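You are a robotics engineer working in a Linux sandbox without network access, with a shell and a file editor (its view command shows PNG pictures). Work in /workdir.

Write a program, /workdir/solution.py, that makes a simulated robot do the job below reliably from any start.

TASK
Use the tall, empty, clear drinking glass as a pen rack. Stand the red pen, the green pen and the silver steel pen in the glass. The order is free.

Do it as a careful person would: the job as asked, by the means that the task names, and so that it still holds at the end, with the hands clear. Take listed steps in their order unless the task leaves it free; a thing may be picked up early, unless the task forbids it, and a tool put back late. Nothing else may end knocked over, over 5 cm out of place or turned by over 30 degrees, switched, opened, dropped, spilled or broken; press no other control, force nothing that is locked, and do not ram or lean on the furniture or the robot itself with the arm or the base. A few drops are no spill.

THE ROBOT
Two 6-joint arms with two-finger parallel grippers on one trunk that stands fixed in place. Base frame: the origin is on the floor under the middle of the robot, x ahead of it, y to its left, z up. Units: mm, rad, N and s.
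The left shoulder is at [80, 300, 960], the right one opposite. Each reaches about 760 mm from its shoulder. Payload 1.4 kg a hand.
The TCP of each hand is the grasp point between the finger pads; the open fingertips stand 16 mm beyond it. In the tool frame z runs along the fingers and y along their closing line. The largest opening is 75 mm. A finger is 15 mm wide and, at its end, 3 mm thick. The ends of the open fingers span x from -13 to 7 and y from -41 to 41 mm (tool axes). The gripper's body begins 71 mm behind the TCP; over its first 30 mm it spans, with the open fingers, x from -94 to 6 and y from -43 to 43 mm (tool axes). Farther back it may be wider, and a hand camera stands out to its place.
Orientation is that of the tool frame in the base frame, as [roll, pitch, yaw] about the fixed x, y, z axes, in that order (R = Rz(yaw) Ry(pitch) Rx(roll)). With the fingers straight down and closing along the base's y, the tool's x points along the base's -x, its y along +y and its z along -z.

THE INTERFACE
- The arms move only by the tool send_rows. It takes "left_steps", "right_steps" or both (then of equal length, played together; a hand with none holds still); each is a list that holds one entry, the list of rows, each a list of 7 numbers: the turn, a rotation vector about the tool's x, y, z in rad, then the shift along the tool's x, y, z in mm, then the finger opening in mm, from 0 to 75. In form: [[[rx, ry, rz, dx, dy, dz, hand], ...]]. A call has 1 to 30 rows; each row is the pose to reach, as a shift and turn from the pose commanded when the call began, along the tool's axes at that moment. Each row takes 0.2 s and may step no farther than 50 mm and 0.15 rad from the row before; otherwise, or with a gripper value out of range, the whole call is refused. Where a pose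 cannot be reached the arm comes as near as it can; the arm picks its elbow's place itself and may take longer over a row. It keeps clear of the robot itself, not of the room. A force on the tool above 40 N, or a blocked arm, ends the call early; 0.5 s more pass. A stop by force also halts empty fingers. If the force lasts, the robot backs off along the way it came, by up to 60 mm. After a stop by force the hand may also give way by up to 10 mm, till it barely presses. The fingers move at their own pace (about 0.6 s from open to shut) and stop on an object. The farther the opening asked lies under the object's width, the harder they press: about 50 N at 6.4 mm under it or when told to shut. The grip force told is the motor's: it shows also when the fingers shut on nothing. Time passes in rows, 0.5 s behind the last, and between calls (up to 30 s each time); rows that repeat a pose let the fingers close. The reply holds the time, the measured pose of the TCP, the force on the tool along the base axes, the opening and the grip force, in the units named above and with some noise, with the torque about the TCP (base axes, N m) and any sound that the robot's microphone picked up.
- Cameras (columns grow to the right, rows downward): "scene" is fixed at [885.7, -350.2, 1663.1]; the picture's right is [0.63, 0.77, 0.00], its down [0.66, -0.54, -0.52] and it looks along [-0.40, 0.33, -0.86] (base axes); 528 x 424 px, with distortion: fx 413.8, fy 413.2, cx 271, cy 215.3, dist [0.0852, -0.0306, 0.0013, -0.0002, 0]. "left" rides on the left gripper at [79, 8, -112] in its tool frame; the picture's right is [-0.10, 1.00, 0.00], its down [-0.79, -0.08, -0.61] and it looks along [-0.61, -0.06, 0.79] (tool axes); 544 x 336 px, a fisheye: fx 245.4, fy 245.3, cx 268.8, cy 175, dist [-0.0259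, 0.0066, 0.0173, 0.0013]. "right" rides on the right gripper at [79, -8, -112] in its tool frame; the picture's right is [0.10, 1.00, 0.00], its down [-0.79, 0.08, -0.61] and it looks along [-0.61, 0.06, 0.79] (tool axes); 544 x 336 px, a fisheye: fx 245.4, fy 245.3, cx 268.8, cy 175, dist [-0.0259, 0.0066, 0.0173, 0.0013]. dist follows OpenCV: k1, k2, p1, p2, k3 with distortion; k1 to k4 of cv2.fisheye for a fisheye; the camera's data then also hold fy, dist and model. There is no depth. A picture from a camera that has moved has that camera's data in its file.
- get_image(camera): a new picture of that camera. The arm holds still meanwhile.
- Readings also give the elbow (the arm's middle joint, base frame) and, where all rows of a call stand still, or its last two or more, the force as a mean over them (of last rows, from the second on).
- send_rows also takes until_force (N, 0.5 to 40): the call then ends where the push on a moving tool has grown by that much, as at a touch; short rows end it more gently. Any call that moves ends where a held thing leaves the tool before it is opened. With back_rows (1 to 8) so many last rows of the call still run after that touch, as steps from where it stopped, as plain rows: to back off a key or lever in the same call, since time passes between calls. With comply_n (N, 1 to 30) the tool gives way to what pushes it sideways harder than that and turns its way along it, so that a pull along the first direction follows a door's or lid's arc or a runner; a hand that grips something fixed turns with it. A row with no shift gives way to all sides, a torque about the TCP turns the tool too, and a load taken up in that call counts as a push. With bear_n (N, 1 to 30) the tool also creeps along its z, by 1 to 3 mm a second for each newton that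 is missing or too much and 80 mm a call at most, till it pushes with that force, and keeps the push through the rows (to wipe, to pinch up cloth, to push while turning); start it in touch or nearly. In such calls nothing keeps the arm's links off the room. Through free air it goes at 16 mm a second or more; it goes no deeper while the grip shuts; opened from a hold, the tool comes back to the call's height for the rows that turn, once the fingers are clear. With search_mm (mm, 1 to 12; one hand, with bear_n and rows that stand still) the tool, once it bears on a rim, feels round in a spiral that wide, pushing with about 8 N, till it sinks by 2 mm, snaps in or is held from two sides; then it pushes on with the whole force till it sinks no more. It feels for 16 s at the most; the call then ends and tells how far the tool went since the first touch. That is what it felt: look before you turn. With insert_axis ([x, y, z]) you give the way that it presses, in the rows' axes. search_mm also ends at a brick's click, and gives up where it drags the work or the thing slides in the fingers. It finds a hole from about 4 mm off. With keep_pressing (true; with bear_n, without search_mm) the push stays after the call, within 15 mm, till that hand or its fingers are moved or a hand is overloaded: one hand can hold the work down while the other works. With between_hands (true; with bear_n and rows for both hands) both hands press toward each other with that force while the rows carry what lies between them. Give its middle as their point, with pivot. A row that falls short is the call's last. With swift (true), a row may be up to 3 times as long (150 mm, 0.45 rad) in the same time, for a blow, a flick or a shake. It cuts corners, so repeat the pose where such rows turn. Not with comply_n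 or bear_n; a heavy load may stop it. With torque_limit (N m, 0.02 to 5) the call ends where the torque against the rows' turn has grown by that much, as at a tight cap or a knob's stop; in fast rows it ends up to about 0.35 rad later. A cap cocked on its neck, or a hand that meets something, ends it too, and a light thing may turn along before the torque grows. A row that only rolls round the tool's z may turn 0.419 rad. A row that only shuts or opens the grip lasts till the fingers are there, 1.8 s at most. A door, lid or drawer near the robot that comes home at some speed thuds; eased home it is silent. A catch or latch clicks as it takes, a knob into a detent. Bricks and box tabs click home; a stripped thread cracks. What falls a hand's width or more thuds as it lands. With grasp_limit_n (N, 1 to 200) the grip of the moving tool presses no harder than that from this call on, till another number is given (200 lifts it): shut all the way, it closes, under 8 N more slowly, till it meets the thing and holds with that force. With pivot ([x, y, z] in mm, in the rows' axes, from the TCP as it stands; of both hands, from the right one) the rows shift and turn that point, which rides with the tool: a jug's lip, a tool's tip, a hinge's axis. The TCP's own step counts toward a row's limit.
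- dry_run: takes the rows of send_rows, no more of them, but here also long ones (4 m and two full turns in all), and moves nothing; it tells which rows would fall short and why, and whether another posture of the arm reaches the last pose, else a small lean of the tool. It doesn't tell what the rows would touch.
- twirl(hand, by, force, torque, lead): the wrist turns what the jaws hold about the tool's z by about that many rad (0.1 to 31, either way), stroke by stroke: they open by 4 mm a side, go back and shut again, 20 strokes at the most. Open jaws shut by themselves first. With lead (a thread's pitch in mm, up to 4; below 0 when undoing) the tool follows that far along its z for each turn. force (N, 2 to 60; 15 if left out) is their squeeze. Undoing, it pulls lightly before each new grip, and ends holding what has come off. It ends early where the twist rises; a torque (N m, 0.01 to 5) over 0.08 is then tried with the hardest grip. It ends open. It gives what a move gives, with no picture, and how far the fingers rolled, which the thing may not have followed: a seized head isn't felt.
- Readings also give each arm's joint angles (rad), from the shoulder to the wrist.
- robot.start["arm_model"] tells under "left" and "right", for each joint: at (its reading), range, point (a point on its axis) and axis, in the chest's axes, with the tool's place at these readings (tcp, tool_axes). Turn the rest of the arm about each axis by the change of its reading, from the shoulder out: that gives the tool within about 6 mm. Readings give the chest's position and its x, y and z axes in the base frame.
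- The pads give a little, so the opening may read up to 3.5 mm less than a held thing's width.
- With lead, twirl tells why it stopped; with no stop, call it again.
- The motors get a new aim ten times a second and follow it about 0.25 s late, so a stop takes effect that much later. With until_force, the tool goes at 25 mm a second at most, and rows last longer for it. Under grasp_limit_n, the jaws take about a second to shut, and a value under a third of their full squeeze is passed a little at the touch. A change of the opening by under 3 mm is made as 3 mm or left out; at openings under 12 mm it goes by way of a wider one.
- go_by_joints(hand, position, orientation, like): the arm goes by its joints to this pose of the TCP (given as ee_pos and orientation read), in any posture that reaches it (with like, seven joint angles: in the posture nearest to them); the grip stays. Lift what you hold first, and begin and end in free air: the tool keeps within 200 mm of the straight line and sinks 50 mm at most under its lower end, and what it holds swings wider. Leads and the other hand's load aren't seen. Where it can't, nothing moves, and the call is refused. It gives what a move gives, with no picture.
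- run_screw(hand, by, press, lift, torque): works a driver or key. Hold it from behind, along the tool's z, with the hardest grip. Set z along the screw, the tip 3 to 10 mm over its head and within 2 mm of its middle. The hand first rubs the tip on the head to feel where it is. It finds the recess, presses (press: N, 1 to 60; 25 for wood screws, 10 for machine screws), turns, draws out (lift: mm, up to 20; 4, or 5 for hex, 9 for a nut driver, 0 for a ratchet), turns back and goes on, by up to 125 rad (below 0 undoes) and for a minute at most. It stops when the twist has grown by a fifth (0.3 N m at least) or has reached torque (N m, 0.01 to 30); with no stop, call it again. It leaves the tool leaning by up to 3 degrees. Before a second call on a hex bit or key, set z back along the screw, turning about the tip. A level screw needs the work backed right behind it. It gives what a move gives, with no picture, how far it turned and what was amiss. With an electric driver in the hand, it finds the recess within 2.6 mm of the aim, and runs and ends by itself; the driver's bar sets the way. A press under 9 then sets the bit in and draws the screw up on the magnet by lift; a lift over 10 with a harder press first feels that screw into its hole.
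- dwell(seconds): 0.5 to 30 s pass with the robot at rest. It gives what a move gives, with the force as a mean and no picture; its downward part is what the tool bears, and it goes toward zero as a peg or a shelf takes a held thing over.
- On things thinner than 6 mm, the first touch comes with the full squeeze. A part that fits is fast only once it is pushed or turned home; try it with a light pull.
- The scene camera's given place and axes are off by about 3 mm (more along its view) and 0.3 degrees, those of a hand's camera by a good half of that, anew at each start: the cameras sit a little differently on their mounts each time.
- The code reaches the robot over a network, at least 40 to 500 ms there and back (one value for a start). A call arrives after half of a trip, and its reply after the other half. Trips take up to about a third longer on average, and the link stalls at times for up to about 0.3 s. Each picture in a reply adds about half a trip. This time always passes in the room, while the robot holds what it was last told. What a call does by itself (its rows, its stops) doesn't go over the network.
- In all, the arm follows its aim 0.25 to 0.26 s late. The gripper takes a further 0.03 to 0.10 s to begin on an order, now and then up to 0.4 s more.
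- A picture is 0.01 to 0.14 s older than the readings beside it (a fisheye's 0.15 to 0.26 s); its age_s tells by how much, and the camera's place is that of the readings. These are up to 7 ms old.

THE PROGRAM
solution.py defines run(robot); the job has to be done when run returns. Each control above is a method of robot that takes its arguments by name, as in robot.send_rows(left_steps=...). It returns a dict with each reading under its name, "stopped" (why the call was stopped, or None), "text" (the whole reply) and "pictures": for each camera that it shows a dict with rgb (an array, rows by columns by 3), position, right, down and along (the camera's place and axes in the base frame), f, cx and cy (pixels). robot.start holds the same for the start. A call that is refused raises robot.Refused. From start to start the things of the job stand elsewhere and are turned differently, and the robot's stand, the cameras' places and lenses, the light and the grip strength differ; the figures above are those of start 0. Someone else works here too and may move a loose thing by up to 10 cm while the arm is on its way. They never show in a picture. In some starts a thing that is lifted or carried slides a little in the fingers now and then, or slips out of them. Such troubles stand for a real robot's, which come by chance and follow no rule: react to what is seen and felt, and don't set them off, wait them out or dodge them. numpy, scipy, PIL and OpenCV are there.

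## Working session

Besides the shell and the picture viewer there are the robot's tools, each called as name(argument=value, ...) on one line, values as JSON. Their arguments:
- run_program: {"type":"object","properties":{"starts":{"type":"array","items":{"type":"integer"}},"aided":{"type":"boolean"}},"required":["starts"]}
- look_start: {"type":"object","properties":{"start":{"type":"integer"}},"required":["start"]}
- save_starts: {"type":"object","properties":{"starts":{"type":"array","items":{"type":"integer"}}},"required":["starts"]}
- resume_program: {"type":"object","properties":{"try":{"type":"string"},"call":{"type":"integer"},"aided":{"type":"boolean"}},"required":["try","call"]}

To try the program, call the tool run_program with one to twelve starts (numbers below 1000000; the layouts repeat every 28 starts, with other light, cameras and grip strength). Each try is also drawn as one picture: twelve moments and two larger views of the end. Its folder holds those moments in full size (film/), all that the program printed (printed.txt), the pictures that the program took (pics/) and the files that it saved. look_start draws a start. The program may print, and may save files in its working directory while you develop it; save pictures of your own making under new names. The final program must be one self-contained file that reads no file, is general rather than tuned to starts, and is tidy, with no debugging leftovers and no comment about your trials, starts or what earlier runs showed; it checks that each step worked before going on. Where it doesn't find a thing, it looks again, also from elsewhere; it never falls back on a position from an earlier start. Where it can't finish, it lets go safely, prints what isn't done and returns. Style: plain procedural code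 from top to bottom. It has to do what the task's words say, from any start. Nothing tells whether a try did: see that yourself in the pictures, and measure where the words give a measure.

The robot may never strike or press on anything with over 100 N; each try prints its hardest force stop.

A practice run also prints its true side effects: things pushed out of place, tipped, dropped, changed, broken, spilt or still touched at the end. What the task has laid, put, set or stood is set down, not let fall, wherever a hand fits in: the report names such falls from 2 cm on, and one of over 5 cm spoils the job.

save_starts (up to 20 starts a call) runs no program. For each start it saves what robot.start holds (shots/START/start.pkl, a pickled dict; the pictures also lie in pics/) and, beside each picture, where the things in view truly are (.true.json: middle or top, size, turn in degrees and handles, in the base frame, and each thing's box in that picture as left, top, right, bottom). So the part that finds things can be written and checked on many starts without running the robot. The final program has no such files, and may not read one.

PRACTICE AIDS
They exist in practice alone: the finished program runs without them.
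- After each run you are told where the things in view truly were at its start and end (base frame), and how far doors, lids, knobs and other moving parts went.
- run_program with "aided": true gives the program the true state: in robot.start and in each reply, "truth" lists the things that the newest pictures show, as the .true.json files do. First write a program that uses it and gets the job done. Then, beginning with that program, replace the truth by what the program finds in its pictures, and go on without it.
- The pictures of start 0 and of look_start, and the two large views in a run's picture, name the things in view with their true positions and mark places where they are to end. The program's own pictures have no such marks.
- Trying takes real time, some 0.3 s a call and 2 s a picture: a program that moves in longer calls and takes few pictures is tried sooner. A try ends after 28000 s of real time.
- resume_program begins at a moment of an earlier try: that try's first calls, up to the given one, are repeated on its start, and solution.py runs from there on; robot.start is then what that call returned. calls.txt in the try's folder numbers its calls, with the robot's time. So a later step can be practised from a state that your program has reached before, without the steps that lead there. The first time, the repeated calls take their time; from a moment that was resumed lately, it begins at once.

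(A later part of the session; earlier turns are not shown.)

```bash
cd /workdir && ls && wc -l src/* && cat build.sh && cat src/a_head* src/b_geom*
```

```text
__pycache__
build.sh
cam.py
ed.py
exp1.py
exp_base.py
kin.py
kin_core.py
layouts.py
lib.py
montage.py
old
pics
plan0.py
runs
shots
show.py
show_truth.py
showlog.py
solution.py
src
start0
tmp
   59 src/a_head.py
  131 src/b_geom.py
  402 src/c_vision.py
  208 src/d_plan.py
  144 src/e_move.py
  350 src/f_job.py
  127 src/t_aided1.py
   38 src/t_collect.py
   34 src/t_stretch.py
   35 src/t_sysid.py
   22 src/x_dev.py
 1550 total
#!/bin/bash
cd /workdir
cat src/a_head.py src/b_geom.py src/x_dev.py src/c_vision.py <(printf '\n\n') src/d_plan.py <(printf '\n\n') src/e_move.py src/f_job.py > solution.py
if [ "$1" = final ]; then python - <<'PY'
import re
s=''.join(l for l in open('solution.py') if '# DEV' not in l)
open('solution.py','w').write(re.sub(r'\n{4,}','\n\n\n',s).replace('\n\n# ------','\n\n\n# ------').replace('\n\n\n\n','\n\n\n'))
PY
fi
python -m py_compile solution.py && wc solution.py
"""Stand the red, the green and the steel pen in the drinking glass.

A pen is pinched near one end, swung upright, led into the glass under the eyes of the scene camera
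and of the other hand, lowered to the glass's floor and let go. A pen that lies out of reach of that
grasp is first laid down nearer to the robot. Units are mm and rad, in the base frame unless noted.
"""
import cv2
import numpy as np
from scipy.spatial.transform import Rotation

DEG = np.pi / 180
UP = np.array([0.0, 0.0, 1.0])

# The things on the table. The short pen comes first, while the rim is still free for the fingers.
TABLE = 780.0
PEN_LENGTH = {"steel": 124.0, "red": 142.0, "green": 142.0}
PEN_RADIUS = 5.0
RIM, RIM_RADIUS = TABLE + 115, 38.0
FLOOR, FOOT_RADIUS = TABLE + 9, 31.0
CAP, CAP_RADIUS, BOTTLE_RADIUS = TABLE + 216, 16.0, 33.0
NOWHERE = np.array([3000.0, 3000.0])

# Where to search, and the least scores that count as a find.
WORK_CENTRE, WORK_REACH = np.array([590.0, 30.0]), np.array([280.0, 440.0])
LOOKOUTS = [("left", 270, 140, -0.2), ("right", 270, -140, 0.2), ("right", 400, -370, 0.6), ("left", 400, 350, -0.6)]
PEN_MATCH, TRACE_MATCH, HELD_MATCH, STANDING_MATCH, GLASS_MATCH, BOTTLE_MATCH = 0.34, 0.72, 0.33, 0.6, 0.38, 0.08
FINE = 1.25

# The arms. Their joints are swing, shoulder, elbow, wrist pitch, wrist yaw and roll.
SIDE = {"left": 1.0, "right": -1.0}
OTHER = {"left": "right", "right": "left"}
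BASE = {"left": np.array([60.0, 300.0, 960.0]), "right": np.array([60.0, -300.0, 960.0])}
SHOULDER, UPPER_ARM, FOREARM, FOREARM_BEND, WRIST_LINK = 20.0, 264.0, 252.2, 0.2402, 74.0
WRIST_TO_TCP = np.array([44.0, 0.0, 166.3])
JOINT_LOW = np.array([-1.6, -1.4, 0.24, -1.536, -1.536, -2.059])
JOINT_HIGH = np.array([1.6, 2.059, 3.0, 1.536, 1.536, 2.059])
SIDEWAYS_LIMIT = 590.0

# The hand, in tool axes: its camera, balls (x, y, z, r) that cover it, and corners of its parts.
HAND_CAMERA = np.array([79.0, 0.0, -112.0])
HAND_BALLS = np.array(
    [(x, side * y, z, r) for side in (-1, 1) for x, y, z, r in
     [(-8, 18, -20, 14), (-32, 18, -38, 15), (-3, 30, -55, 10), (-45, 30, -58, 12),
      (-84, 30, -62, 10), (-4, 33, -88, 12), (-84, 33, -88, 12)]]
    + [(-44, 0, -120, 33), (-44, 0, -166, 36), (40, 0, -120, 10), (87, 0, -122, 24)], float)
FINGER = np.array([(7, 0, 16), (7, 3, 16), (-13, 0, 16), (6, 20, -37), (6, 25, -64), (6, 0, -64),
                   (-94, 0, -58), (-94, 25, -58)], float)
FINGER_UNDERSIDE = np.array([(7, side * y, z) for side in (-1, 1) for z in range(-60, 17, 4)
                             for y in (5, 18 - 0.3 * z)])
PALM = np.array([(x, y, z) for x in (-94, 6) for y in (-60, 0, 60) for z in (-58, -150)], float)
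WIDE, OPEN, AJAR, SHUT = 75.0, 40.0, 21.0, 0.0
PINCHED = (4.0, 14.5)
END_GRIP = {"steel": 21.0, "red": 26.0, "green": 26.0}


class Setback(Exception):
    """A step did not work, and the job has to be looked at afresh."""


# ---------------------------------------------------------------- geometry

def turn(axis, angle):
    """Rotation matrices about the x, y or z axis (0, 1, 2)."""
    angle = np.asarray(angle, float)
    i, j = (axis + 1) % 3, (axis + 2) % 3
    rot = np.zeros(angle.shape + (3, 3))
    rot[..., axis, axis] = 1
    rot[..., i, i] = rot[..., j, j] = np.cos(angle)
    rot[..., j, i] = np.sin(angle)
    rot[..., i, j] = -np.sin(angle)
    return rot


def heading(yaw):
    return np.stack([np.cos(yaw), np.sin(yaw)], -1)


def at_height(xy, z):
    xy = np.asarray(xy, float)
    return np.concatenate([xy, np.broadcast_to(z, xy.shape[:-1])[..., None]], -1)


def norm(v):
    return np.linalg.norm(v, axis=-1)


def unit(v):
    return v / (norm(v)[..., None] + 1e-9)


def combinations(*values):
    return [g.ravel() for g in np.meshgrid(*values, indexing="ij")]


def gap_to_segment(points, a, b):
    share = np.clip((points - a) @ (b - a) / ((b - a) @ (b - a)), 0, 1)
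    return norm(points - a - share[..., None] * (b - a))


def circle(xy, radius, z):
    return at_height(xy + radius * heading(np.arange(0, 360, 15) * DEG), z)


def pose_in(read, hand):
    return np.array(read[hand + "_ee_pos"]), Rotation.from_euler("xyz", read[hand + "_orientation"]).as_matrix()


def forward(hand, q):
    """The tool's pose at these joint angles, and points on the links behind it."""
    swing, shoulder, elbow, pitch, yaw, roll = np.moveaxis(q, -1, 0)
    plane = turn(2, swing)
    elbow_at = BASE[hand] + SHOULDER * plane[..., 0] + UPPER_ARM * (plane @ turn(1, shoulder))[..., 2]
    pitch_at = elbow_at + FOREARM * (plane @ turn(1, shoulder + elbow - FOREARM_BEND))[..., 2]
    link = plane @ turn(1, shoulder + elbow + pitch)
    wrist = pitch_at + WRIST_LINK * link[..., 2]
    rot = link @ turn(0, yaw) @ turn(2, roll)
    links = [wrist - 62 * link[..., 0]] + [pitch_at + s * (elbow_at - pitch_at) for s in (0, 0.3, 0.6, 1)]
    return wrist + rot @ WRIST_TO_TCP, rot, np.stack(links, -2)


def inverse(hand, pos, rot):
    """Joint angles for a tool pose, and about how many mm it lies inside the arm's reach."""
    wrist = pos - rot @ WRIST_TO_TCP - BASE[hand]
    swing = np.arctan2(wrist[..., 1], wrist[..., 0])
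    local = turn(2, -swing) @ rot
    slope = np.arctan2(local[..., 0, 2], local[..., 2, 2]) % (2 * np.pi)
    yaw = -np.arcsin(np.clip(local[..., 1, 2], -1, 1))
    roll = np.arctan2(local[..., 1, 0], local[..., 1, 1])
    out = norm(wrist[..., :2]) - SHOULDER - WRIST_LINK * np.sin(slope)
    up = wrist[..., 2] - WRIST_LINK * np.cos(slope)
    span = np.hypot(out, up)
    bend = np.arccos(np.clip((span**2 - UPPER_ARM**2 - FOREARM**2) / (2 * UPPER_ARM * FOREARM), -1, 0.975))
    shoulder = np.arctan2(out, up) - np.arctan2(FOREARM * np.sin(bend), UPPER_ARM + FOREARM * np.cos(bend))
    elbow = bend + FOREARM_BEND
    q = np.stack([swing, shoulder, elbow, slope - shoulder - elbow, yaw, roll], -1)
    joint_room = 150 * np.minimum(q - JOINT_LOW, JOINT_HIGH - q).min(-1)
    return q, np.minimum(joint_room, UPPER_ARM + FOREARM - span)


def arm_balls(hand, q, extra=np.zeros((0, 4))):
    """Centres and radii of balls that cover the arm, with extra ones given in tool axes."""
    pos, rot, links = forward(hand, q)
    balls = np.vstack([HAND_BALLS, extra])
    centres = pos[..., None, :] + balls[:, :3] @ np.swapaxes(rot, -1, -2)
    return np.concatenate([centres, links], -2), np.r_[balls[:, 3], 42, 48, 38, 38, 48]


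def clearance(centres, radii, posts):
    """Least gap from the balls to the table, the room's sides and upright posts (xy, radius, top)."""
    gap = np.minimum(centres[..., 2] - TABLE, SIDEWAYS_LIMIT - abs(centres[..., 1]))
    for xy, radius, top in posts:
        beside, above = norm(centres[..., :2] - xy) - radius, centres[..., 2] - top
        outside = np.hypot(np.maximum(beside, 0), np.maximum(above, 0))
        gap = np.minimum(gap, outside + np.minimum(np.maximum(beside, above), 0))
    return (gap - radii).min(-1)


def gap_between(centres, radii, other_centres, other_radii):
    """Least gap from each set of balls to one other set."""
    return ((norm(centres[..., None, :] - other_centres) - other_radii).min(-1) - radii).min(-1)


def posts_of(world, with_glass=True):
    """The bottle and the glass, with the pens that stick out of it, as upright posts."""
    posts = [(world["bottle"], BOTTLE_RADIUS, CAP - 40), (world["bottle"], CAP_RADIUS + 3, CAP)]
    if with_glass:
        posts.append((world["glass"], RIM_RADIUS + 5, RIM + 30) if world["standing"] else (world["glass"], RIM_RADIUS + 2, RIM))
    return posts


def pen_ends(name, pen):
    half = heading(pen["yaw"]) * PEN_LENGTH[name] / 2
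    return pen["xy"] - half, pen["xy"] + half


def on_held_pen(lean, distance):
    """A point so far along a pinched pen, in tool axes. The fingertips took it leaning, in touch with the table."""
    depth = 16 - (PEN_RADIUS - 9 * abs(np.sin(lean))) / np.cos(lean)
    return np.stack(np.broadcast_arrays(distance * np.cos(lean), 0.0, depth + distance * np.sin(lean)), -1)


def held_balls(grasp):
    """Balls over the fingertips and over the pen that they hold, in tool axes."""
    tips = np.array([(0, -15, 8, 9), (0, 15, 8, 9)], float)
    if grasp is None:
        return tips
    points = on_held_pen(grasp["lean"], grasp["ahead"] - np.linspace(0, PEN_LENGTH[grasp["name"]], 10))
    return np.vstack([tips, np.c_[points, np.full(len(points), PEN_RADIUS)]])
```

```bash
cd /workdir && cat src/c_vision*
```

```text
# ---------------------------------------------------------------- pictures

def camera_axes(cam):
    return np.array([cam["right"], cam["down"], cam["along"]], float)


def project(cam, points):
    """Pixel positions of points in the base frame."""
    x, y, z = np.moveaxis((points - cam["position"]) @ camera_axes(cam).T, -1, 0)
    k = cam["dist"]
    if cam["model"] == "fisheye":
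        off_axis = np.hypot(x, y) + 1e-9
        angle = np.arctan2(off_axis, z)
        scale = angle * np.polyval([k[3], k[2], k[1], k[0], 1], angle**2) / off_axis
        u, v = x * scale, y * scale
    else:
        x, y = x / np.maximum(z, 1), y / np.maximum(z, 1)
        r2 = np.minimum(x * x + y * y, 1.2)
        scale = np.polyval([k[4], k[1], k[0], 1], r2)
        u = x * scale + 2 * k[2] * x * y + k[3] * (r2 + 2 * x * x)
        v = y * scale + 2 * k[3] * x * y + k[2] * (r2 + 2 * y * y)
    return np.clip(np.stack([cam["cx"] + cam["f"] * u, cam["cy"] + cam["fy"] * v], -1), -2000, 2000)


def turned_camera(cam, rotation_vector):
    right, down, along = Rotation.from_rotvec(rotation_vector).apply(camera_axes(cam))
    return {**cam, "right": right, "down": down, "along": along}


def shifted_camera(cam, shift):
    return {**cam, "position": cam["position"] + shift}


def blot(cam, mask, points, grow=0):
    """Clear the mask over the outline of these points."""
    outline = cv2.convexHull(project(cam, points).round().astype(np.int32))
    cv2.fillConvexPoly(mask, outline, 0)
    cv2.polylines(mask, [outline], True, 0, 2 * grow + 1)


def masked(cam, posts=(), pens=(), shade=8):
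    """The picture with upright posts and lying pens masked out, and so much of the shade beside those pens."""
    clear = cam["clear"].copy()
    for xy, radius, top in posts:
        if xy is not NOWHERE:
            blot(cam, clear, np.vstack([circle(xy, radius + 2, TABLE), circle(xy, radius + 2, top)]))
    for name, pen in pens:
        blot(cam, clear, np.vstack([circle(end, 10 + shade, TABLE + PEN_RADIUS) for end in pen_ends(name, pen)]))
    return {**cam, "clear": clear}


def inside_edge(cam, xy, yaw):
    """The picture with what lies beyond a table's edge through xy masked out; yaw points onto the table."""
    outline = np.array([(2, -900, 0), (2, 900, 0), (900, 900, 0), (900, -900, 0), (2, -900, 0)]) @ turn(2, yaw).T
    border = at_height(xy, TABLE) + np.vstack([np.linspace(a, b, 90) for a, b in zip(outline, outline[1:])])
    top = cv2.fillPoly(np.zeros_like(cam["clear"]), [project(cam, border).round().astype(np.int32)], 1)
    return {**cam, "clear": cam["clear"] * top}


def log_colours(rgb):
    return np.log(rgb.astype(np.float32) + 12)


def with_colours(cam, rgb):
    return {**cam, "rgb": rgb, "colours": cv2.GaussianBlur(log_colours(rgb), (0, 0), 0.6)}


def without_pen(cam, name, pen):
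    """The picture as it would be without a pen that lies there."""
    hole = 1 - masked({**cam, "clear": np.ones_like(cam["clear"])}, pens=[(name, pen)], shade=0)["clear"]
    return with_colours(cam, cv2.inpaint(cam["rgb"], cv2.dilate(hole, np.ones((5, 5))), 3, cv2.INPAINT_TELEA))


def prepare(cam, camera, read):
    """Add to a picture its log colours and a mask of where the robot does not hide the room."""
    rows, columns = np.indices(cam["rgb"].shape[:2])
    clear = np.ones(rows.shape, np.uint8)
    if cam["model"] == "fisheye":
        clear[np.hypot(columns - cam["cx"], rows - cam["cy"]) > 1.05 * cam["f"]] = 0
    for hand in SIDE:
        pos, rot = pose_in(read, hand)
        parts = [pos + (FINGER + [0, read[hand + "_opening"] / 2, 0]) * [1, side, 1] @ rot.T for side in (-1, 1)]
        parts.append(pos + PALM @ rot.T)
        if hand != camera:
            balls = zip(*arm_balls(hand, inverse(hand, pos, rot)[0], held_balls(None)))
            parts += [centre + circle(0, radius + 6, 0) @ camera_axes(cam) for centre, radius in balls]
        for part in parts:
            if hand == camera or ((part - cam["position"]) @ cam["along"]).min() > 20:
                blot(cam, clear, part, grow=4)
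    return with_colours({**cam, "clear": clear}, cam["rgb"])


def sample(cam, picture, points):
    """A picture's values at a grid of points in the base frame."""
    pixels = project(cam, points).astype(np.float32)
    return cv2.remap(picture, pixels[..., 0], pixels[..., 1], cv2.INTER_LINEAR)


def plane_grid(centre, along, across, reach, step):
    """Points on a plane, with columns along one direction and rows across it."""
    a, b = (np.arange(-(r // step), r // step + 1) * step for r in np.broadcast_to(reach, 2))
    return centre + a[None, :, None] * along + b[:, None, None] * across


def level_grid(xy, z, reach, step, yaw=0.0):
    return plane_grid(at_height(xy, z), *turn(2, yaw).T[:2], reach, step)


def facing_axes(cam, point, direction):
    """Two axes square to the line of sight to a point, the first as near to the direction as can be."""
    sight = unit(point - cam["position"])
    across = unit(np.cross(sight, direction))
    return np.cross(across, sight), across


def shifted(picture, columns, rows):
    """The picture's values so many columns and rows farther on."""
    move = np.float32([[1, 0, -columns], [0, 1, -rows]])
    return cv2.warpAffine(picture, move, picture.shape[1::-1], borderMode=cv2.BORDER_REPLICATE)


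def peak(scores, places):
    best = np.unravel_index(np.argmax(scores), scores.shape)
    return places[best], float(scores[best])


# ---------------------------------------------------------------- finding the table, the bottle and the glass

def find_edge(cam, centre, yaw, reach, step=2.0):
    """A point on the table's edge, the last long straight line on the way toward yaw, and that line's strength."""
    grid = level_grid(centre, TABLE, reach, step, yaw)
    grey = sample(cam, cam["colours"], grid).mean(-1)
    clear = cv2.erode(sample(cam, cam["clear"], grid), np.ones((5, 5), np.uint8)) > 0
    slope = np.sort(np.where(clear, abs(shifted(grey, 1, 0) - shifted(grey, -1, 0)), np.inf), 0)
    length = clear.sum(0)
    strength = np.where(length * step > 100, slope[length // 3, np.arange(len(length))], 0)
    lines = np.flatnonzero((strength > max(0.04, 0.3 * strength.max())) & (strength > np.roll(strength, 1)))
    return (grid[:, lines[-1], :2].mean(0), strength.max()) if len(lines) else (np.full(2, np.nan), 0.0)


def find_corner(cam):
    """The x of the table's near edge and the y of its right edge, each NaN if it is not seen."""
    near, _ = find_edge(cam, WORK_CENTRE + [-160, 60], 0.0, (130, 270))
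    right, _ = find_edge(cam, WORK_CENTRE + [50, -300], np.pi / 2, (150, 190))
    return np.array([near[0], right[1]])


def table_only(cam, edges, reach, sway):
    """A close picture with the table's edges, which can pass for a pen, masked out, and those edges as it shows them.

    Each edge is a point and the yaw that leads onto the table. It is sought within reach and sway of that.
    """
    shown = []
    for xy, yaw in edges:
        centre = cam["position"][:2] + heading(yaw) * ((xy - cam["position"][:2]) @ heading(yaw))
        yaws = yaw + np.arange(-sway, sway + 1e-6, 0.5 * DEG)
        (xy, strength), turned = max(((find_edge(cam, centre, y, (reach, 260), 1.5), y) for y in yaws), key=lambda e: e[0][1])
        note('edge', (xy - centre) @ heading(yaw), strength, turned / DEG)  # DEV
        shown.append((xy, turned) if strength > 0.1 else (centre - reach * heading(yaw), yaw))
    for edge in shown:
        cam = inside_edge(cam, *edge)
    return cam, shown


def outline_scores(cam, feet):
    """How well the picture's lines follow the rim, the foot and the two sides of a glass standing at each point."""
    rows, columns = np.gradient(cam["colours"].mean(-1))
    power, cosine, sine = (cv2.GaussianBlur(v, (0, 0), 0.9) for v in
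                           (columns**2 + rows**2, rows**2 - columns**2, -2 * rows * columns))
    noise = 2 * np.median(power[cam["clear"] > 0]) + 2e-5
    lines = np.stack([cosine, sine], -1) * (cam["clear"] / (power + noise))[..., None]

    toward = cam["position"] - feet
    facing = np.arctan2(toward[:, 1], toward[:, 0])[:, None]
    height, flare = RIM - TABLE, RIM_RADIUS - FOOT_RADIUS
    graze = np.arccos(np.minimum((FOOT_RADIUS + flare / height * toward[:, 2]) / norm(toward[:, :2]), 1))[:, None]
    around, upward = np.linspace(-np.pi, np.pi, 40), np.linspace(0.1, 0.85, 10)
    curves = [at_height((RIM_RADIUS - 1) * heading(facing + around), height),
              at_height(FOOT_RADIUS * heading(facing + around[12:28]), 2)]
    curves += [at_height((FOOT_RADIUS + flare * upward)[:, None] * heading(facing + side * graze), height * upward)
               for side in (-1, 1)]
    scores = []
    for curve in curves:
        points = feet[:, None] + curve
        course = np.gradient(project(cam, points), axis=1)
        doubled = heading(2 * np.arctan2(course[..., 1], course[..., 0]))
        scores.append((sample(cam, lines, points) * doubled).sum(-1).mean(1))
    return np.array(scores)


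def find_bottle(cam):
    """The bottle's place, from its round yellow cap and its upright sides, and how well that matched."""
    grid = level_grid(WORK_CENTRE + [100, 0], CAP - 8, (250, WORK_REACH[1]), 2.0)
    colours = sample(cam, cam["colours"], grid) - np.median(cam["colours"][cam["clear"] > 0], 0)
    yellow = np.clip((colours[..., :2].min(-1) - colours[..., 2] - 0.1) / 0.2, 0, 1) * sample(cam, cam["clear"], grid)
    radius = norm(np.indices((35, 35)).T - 17) * 2.0
    disc, surround = radius < CAP_RADIUS + 2, abs(radius - CAP_RADIUS - 14) < 4
    cap = cv2.filter2D(yellow, -1, disc / disc.sum() - 0.6 * surround / surround.sum()).ravel()
    likely = np.argsort(-cap)[:1500]
    places = grid.reshape(-1, 3)[likely, :2]
    sides = outline_scores(cam, at_height(places, TABLE))[2:].mean(0)
    return peak(cap[likely] * (0.5 + 0.5 * sides), places)


def find_glass(cam, xy, reach, bottle):
    """The glass's place within reach of xy, from the bright ring of its rim and its outline, and how well that matched."""
    step = 1.5
    grid = level_grid(xy, RIM, np.add(reach, RIM_RADIUS + 8), step)
    grey = sample(cam, cam["colours"], grid).mean(-1)
    clear = cv2.erode(sample(cam, cam["clear"], grid), np.ones((7, 7), np.uint8))
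    ring = np.zeros_like(grey)
    for way in heading(np.arange(24) * np.pi / 24) / step:
        inner, outer = shifted(grey, *way * -4), shifted(grey, *way * 4)
        ridge = np.tanh((grey - (inner + outer) / 2 - 0.3 * abs(inner - outer)) / 0.04) * clear
        for side in (-1, 1):
            ring += shifted(np.maximum(ridge, -0.3), *way * side * (RIM_RADIUS - 1)) / 48
    allowed = (abs(grid[..., :2] - xy) <= reach).all(-1) & (norm(grid[..., :2] - bottle) > 58)
    likely = np.argsort(-ring[allowed])[:8000]
    places = grid[allowed][likely, :2]
    return peak(0.3 * ring[allowed][likely] + [0.4, 0.1, 0.1, 0.1] @ outline_scores(cam, at_height(places, TABLE)), places)


def aimed_at_glass(cam, world, margin=0.0):
    """A hand's camera, turned so that it shows the glass where that is known to be; None if that is not clear."""
    rim = at_height(world["glass"], RIM)
    sight, distance = unit(rim - cam["position"]), norm(rim - cam["position"])
    offsets = plane_grid(0, *facing_axes(cam, rim, UP), 0.13 * distance, 1.5).reshape(-1, 3)
    view, feet = masked(cam, posts_of(world, with_glass=False)[1:]), at_height(world["glass"], TABLE) + offsets
    rolls = np.arange(-8, 9, 2) * DEG
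    scores = np.array([[0.55, 0.15, 0.15, 0.15] @ outline_scores(turned_camera(view, roll * sight), feet)
                       - 1.4 * roll**2 - 3 * (norm(offsets) / distance)**2 for roll in rolls])
    offset, score = peak(scores.max(0), offsets)
    note('aimed', offset.round(), rolls[np.argmax(scores.max(1))] / DEG, score, scores[:, norm(offsets - offset) > 20].max())  # DEV
    if score < max(GLASS_MATCH - 0.04, scores[:, norm(offsets - offset) > 20].max() + margin):
        return None
    cam = turned_camera(cam, rolls[np.argmax(scores.max(1))] * sight)
    return turned_camera(cam, np.cross(unit(rim + offset - cam["position"]), sight))


# ---------------------------------------------------------------- finding lying pens

def pen_evidence(cam, grid, step):
    """Where something stands out from the colour around it: at all, as red, as green, and as neither."""
    picture = sample(cam, cam["rgb"], grid)
    clear = cv2.erode(sample(cam, cam["clear"], grid), np.ones((3, 3), np.uint8))[..., None]
    # Masked places are chequered black and white, so that they cancel in the median.
    chequer = (255 * (np.indices(clear.shape).sum(0) % 2)).astype(np.uint8)
    background = cv2.medianBlur(np.where(clear, picture, chequer), int(54 / step) | 1)
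    change = (log_colours(picture) - log_colours(background)) * clear
    red, green, blue = np.moveaxis(change, -1, 0)
    evidence = {"any": np.tanh(cv2.blur(abs(change).mean(-1), (3, 3)) / 0.12)**2,
                "red": np.clip((red - np.maximum(green, blue) - 0.12) / 0.25, 0, 1),
                "green": np.clip((green - np.maximum(red, blue) - 0.04) / 0.15, 0, 1)}
    evidence["steel"] = evidence["any"] * (1 - 2 * evidence["red"] - 2 * evidence["green"])
    return {kind: (value - 0.25) * clear[..., 0] for kind, value in evidence.items()}


def pen_pattern(name):
    """A pen with its point forward, as the strips in which each kind of evidence counts for or against it."""
    half = PEN_LENGTH[name] / 2
    alone = [(-0.5, -half, half, 17, 25), (-0.2, half + 2, half + 22, -5, 5), (-0.2, -half - 22, -half - 2, -5, 5)]
    if name == "steel":
        return [("any", alone), (name, [(0.9, -half, half - 3, -5, 5)])]
    body = [(0.3 * weight, *extent) for weight, *extent in alone] + [(0.28, -half, half - 3, -4, 4)]
    barrel = [(0.58, -62, 20, -4, 4), (-0.12, -90, -62, -4, 4), (-0.12, 20, 54, -4, 4), (-0.3, -62, 20, 10, 20)]
    return [("any", body), (name, barrel)]


def strip_kernel(strips, angle, step):
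    """The weighted sum of the means over strips (weight, from and to along, from and to beside) at this angle."""
    offsets, kernel = plane_grid(0, *np.eye(2), 100, step), 0
    along, beside = offsets @ heading(angle), abs(offsets @ heading(angle + np.pi / 2))
    for weight, start, end, inner, outer in strips:
        depth = np.minimum(np.minimum(along - start, end - along), np.minimum(beside - inner, outer - beside))
        strip = np.clip(depth / step + 0.5, 0, 1)
        kernel = kernel + weight * strip / strip.sum()
    return kernel


def match_strips(evidence, strips, angle, step):
    return cv2.filter2D(evidence, -1, strip_kernel(strips, angle, step), borderType=cv2.BORDER_CONSTANT)


def find_lying_pen(cam, name, xy, reach, yaws, bias=lambda xy: 0.0):
    """The best match for a pen on the table within reach of xy, as its middle, yaw and score."""
    for step in (2.5, 1.0):
        grid = level_grid(xy, TABLE + PEN_RADIUS, np.add(reach, 96), step)
        evidence, score = pen_evidence(cam, grid, step), -np.inf
        base = np.where((abs(grid[..., :2] - xy) <= reach).all(-1), bias(grid[..., :2]), -9)
        for angle in yaws:
            scores = sum(match_strips(evidence[kind], strips, angle, step) for kind, strips in pen_pattern(name))
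            if (base + scores).max() > score:
                (xy, score), yaw = peak(base + scores, grid[..., :2]), angle
        reach, yaws = 10, yaw + np.arange(-4, 5) * DEG
    return {"xy": xy, "yaw": yaw, "score": score}


def edges_across(cam, xy, reach, yaw):
    """A fine grid on a lying pen's level, how sharply the colour changes there across yaw, and what is in view."""
    grid = level_grid(xy, TABLE + PEN_RADIUS, reach, 0.8, yaw)
    clear = cv2.erode(sample(cam, cam["clear"], grid), np.ones((3, 1), np.uint8))
    colours = cv2.blur(sample(cam, cam["colours"], grid), (5, 1))
    return grid[..., :2], abs(shifted(colours, 0, 0.5) - shifted(colours, 0, -0.5)).mean(-1) * clear, clear


def trace_pen(cam, name, pen):
    """Set a pen's line sideways and in yaw by its two sharp edges, which tell it from the hand's soft shadow."""
    best = {"score": -np.inf}
    for swing in np.arange(-16, 17) * DEG:
        grid, sharpness, clear = edges_across(cam, pen["xy"], (PEN_LENGTH[name] / 2 - 10, 36), pen["yaw"] + swing)
        edge = cv2.dilate(np.tanh((sharpness / 0.05)**2), np.ones((5, 1), np.uint8))
        both = np.minimum(shifted(edge, 0, 5.5), shifted(edge, 0, -5.5))
        both = cv2.GaussianBlur(both, (1, 7), 1.5)
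        scores = both.sum(1) / np.maximum(clear.sum(1), 60) - 0.5 * swing**2
        xy, score = peak(scores - 0.1 * np.linspace(-1, 1, len(grid))**2, grid.mean(1))
        if score > best["score"]:
            best = {"xy": xy, "yaw": pen["yaw"] + swing, "score": score}
    return best


def find_pen_end(cam, end, yaw):
    """How far toward yaw from this point a pen begins."""
    grid, sharpness, clear = edges_across(cam, end, (44, 8), yaw)
    sharpness, seen = np.sort(sharpness, 0)[-4:].mean(0), clear.mean(0) > 0.6
    body, ground = np.percentile(sharpness[seen], [80, 10]) if seen.any() else (1, 0)
    on_pen = np.clip((sharpness - ground) / (0.5 * (body - ground) + 1e-6), 0, 1) - 0.5
    along = (grid.mean(0) - end) @ heading(yaw)
    return along[np.argmin(np.cumsum(np.where(seen, on_pen, 1e-3 * along)))] + 2


def search_table(cam, world, name, corner):
    """A pen's best match on the near part of the table, clear of the things that lie behind the bottle."""
    def bias(xy):
        inside = (xy > corner - 15).all(-1) & (xy[..., 0] < corner[0] + 420) & (xy < world["bottle"] - [45, 70]).any(-1)
        return np.where(inside, 0, -9) - 0.15 * sum(norm(xy - place) < 70 for place in world["doubts"][name])

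    if name == "steel":
        cam = masked(inside_edge(inside_edge(cam, corner, 0.0), corner, np.pi / 2), pens=world["lying"].items())
    if name == "steel" or name in world["standing"]:
        cam = masked(cam, posts_of(world))
    return find_lying_pen(cam, name, WORK_CENTRE, WORK_REACH, np.arange(0, 360, 6) * DEG, bias)


# ---------------------------------------------------------------- finding upright pens

def changes(cam, later, tip, down, faint=0.05):
    """A grid that faces the camera around a pen's lower end, and how clearly its points have changed, shadows apart.

    The later picture is from the same place, but for the little that a soft arm creeps.
    """
    along, across = facing_axes(cam, tip, down)
    grid = plane_grid(tip - 30 * along, along, across, (110, 85), FINE)
    now, then = (sample(cam, view["colours"], grid) for view in (later, cam))
    crept = (shifted(then, *creep) for creep in zip(*combinations(*[np.arange(-3, 3.1, 0.5)] * 2)))
    then = min(crept, key=lambda then: np.abs(np.gradient((now - then).mean(-1))).sum())
    change = np.clip(128 + 100 * (now - then), 0, 255).astype(np.uint8)
    change = abs(change.astype(np.float32) - cv2.medianBlur(change, 35)).mean(-1) / 100
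    contrast = cv2.morphologyEx(then, cv2.MORPH_GRADIENT, np.ones((3, 3))).mean(-1)
    return grid, cv2.blur(np.tanh((change / (faint + 0.35 * contrast + 2 * np.median(change)))**2), (3, 5))


def cells_behind(cam, grid, points):
    """The rows and columns of a grid that lie on the lines of sight to these points."""
    corner, steps = grid[0, 0] - cam["position"], np.array([grid[1, 0], grid[0, 1]]) - grid[0, 0]
    sights, normal = points - cam["position"], np.cross(*steps)
    cells = (sights * (corner @ normal / (sights @ normal))[..., None] - corner) @ np.linalg.pinv(steps)
    return tuple(np.moveaxis(cells.round().astype(int).clip(0, np.subtract(grid.shape[:2], 1)), -1, 0))


def lower_end_scores(cam, later, name, tip, down, places):
    """How well a picture shows a hanging pen's lower end at each place, how the pen is swung, and toward which axis."""
    grid, changed = changes(cam, later, tip, down)
    narrow = changed - np.maximum(shifted(changed, 0, 9), shifted(changed, 0, -9))
    along, across = facing_axes(cam, tip, down)
    strips = [(0.7, (45 - PEN_LENGTH[name]) * (along @ down), 0, -3, 3), (0.3, -20, 0, -3, 3), (-0.4, 0, 20, -3, 3)]
    angles, cells = np.arange(-30, 31, 2) * DEG, cells_behind(cam, grid, places)
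    scores = np.array([match_strips(narrow, strips, angle, FINE) - 0.4 * angle**2 for angle in angles])
    return scores.max(0)[cells], np.sin(angles[scores.argmax(0)[cells]]) * (along @ down), across


def find_held_pen(views, name, tip, down):
    """A hanging pen's lower end and direction near the expected ones, and how many of the views show it.

    Each view is a picture without the pen and a later one with it.
    """
    offsets = np.stack(combinations(*[np.arange(-42, 43, 1.5)] * 3), -1)
    sightings = [lower_end_scores(cam, later, name, tip, down, tip + offsets) for cam, later in views]
    scores, swings, axes = map(np.array, zip(*sightings))
    best = np.argmax(np.maximum(scores, 0.25).sum(0) - 0.2 * norm(offsets / [30, 30, 36])**2)
    seen = scores[:, best] > HELD_MATCH
    swing = np.linalg.solve(axes[seen].T @ axes[seen] + 0.1 * np.eye(3), axes[seen].T @ swings[seen, best])
    note('held', scores[:, best], offsets[best], swing / DEG)  # DEV
    return tip + offsets[best], unit(down + swing), seen.sum()


def leans_in_glass(cam, later, glass):
    """Whether something new runs from the glass's floor up over its rim, as a pen that stands in it does."""
    grid, changed = changes(cam, later, at_height(glass, FLOOR + 25), -UP, faint=0.025)
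    feet = np.vstack([circle(glass, radius, FLOOR) for radius in (8, 16, 24)])
    lines = np.linspace(feet[:, None], circle(glass, RIM_RADIUS - 7, RIM + 8), 30)[5:]
    note('leans', changed[cells_behind(cam, grid, lines)].mean(0).max())  # DEV
    return changed[cells_behind(cam, grid, lines)].mean(0).max() > STANDING_MATCH
```

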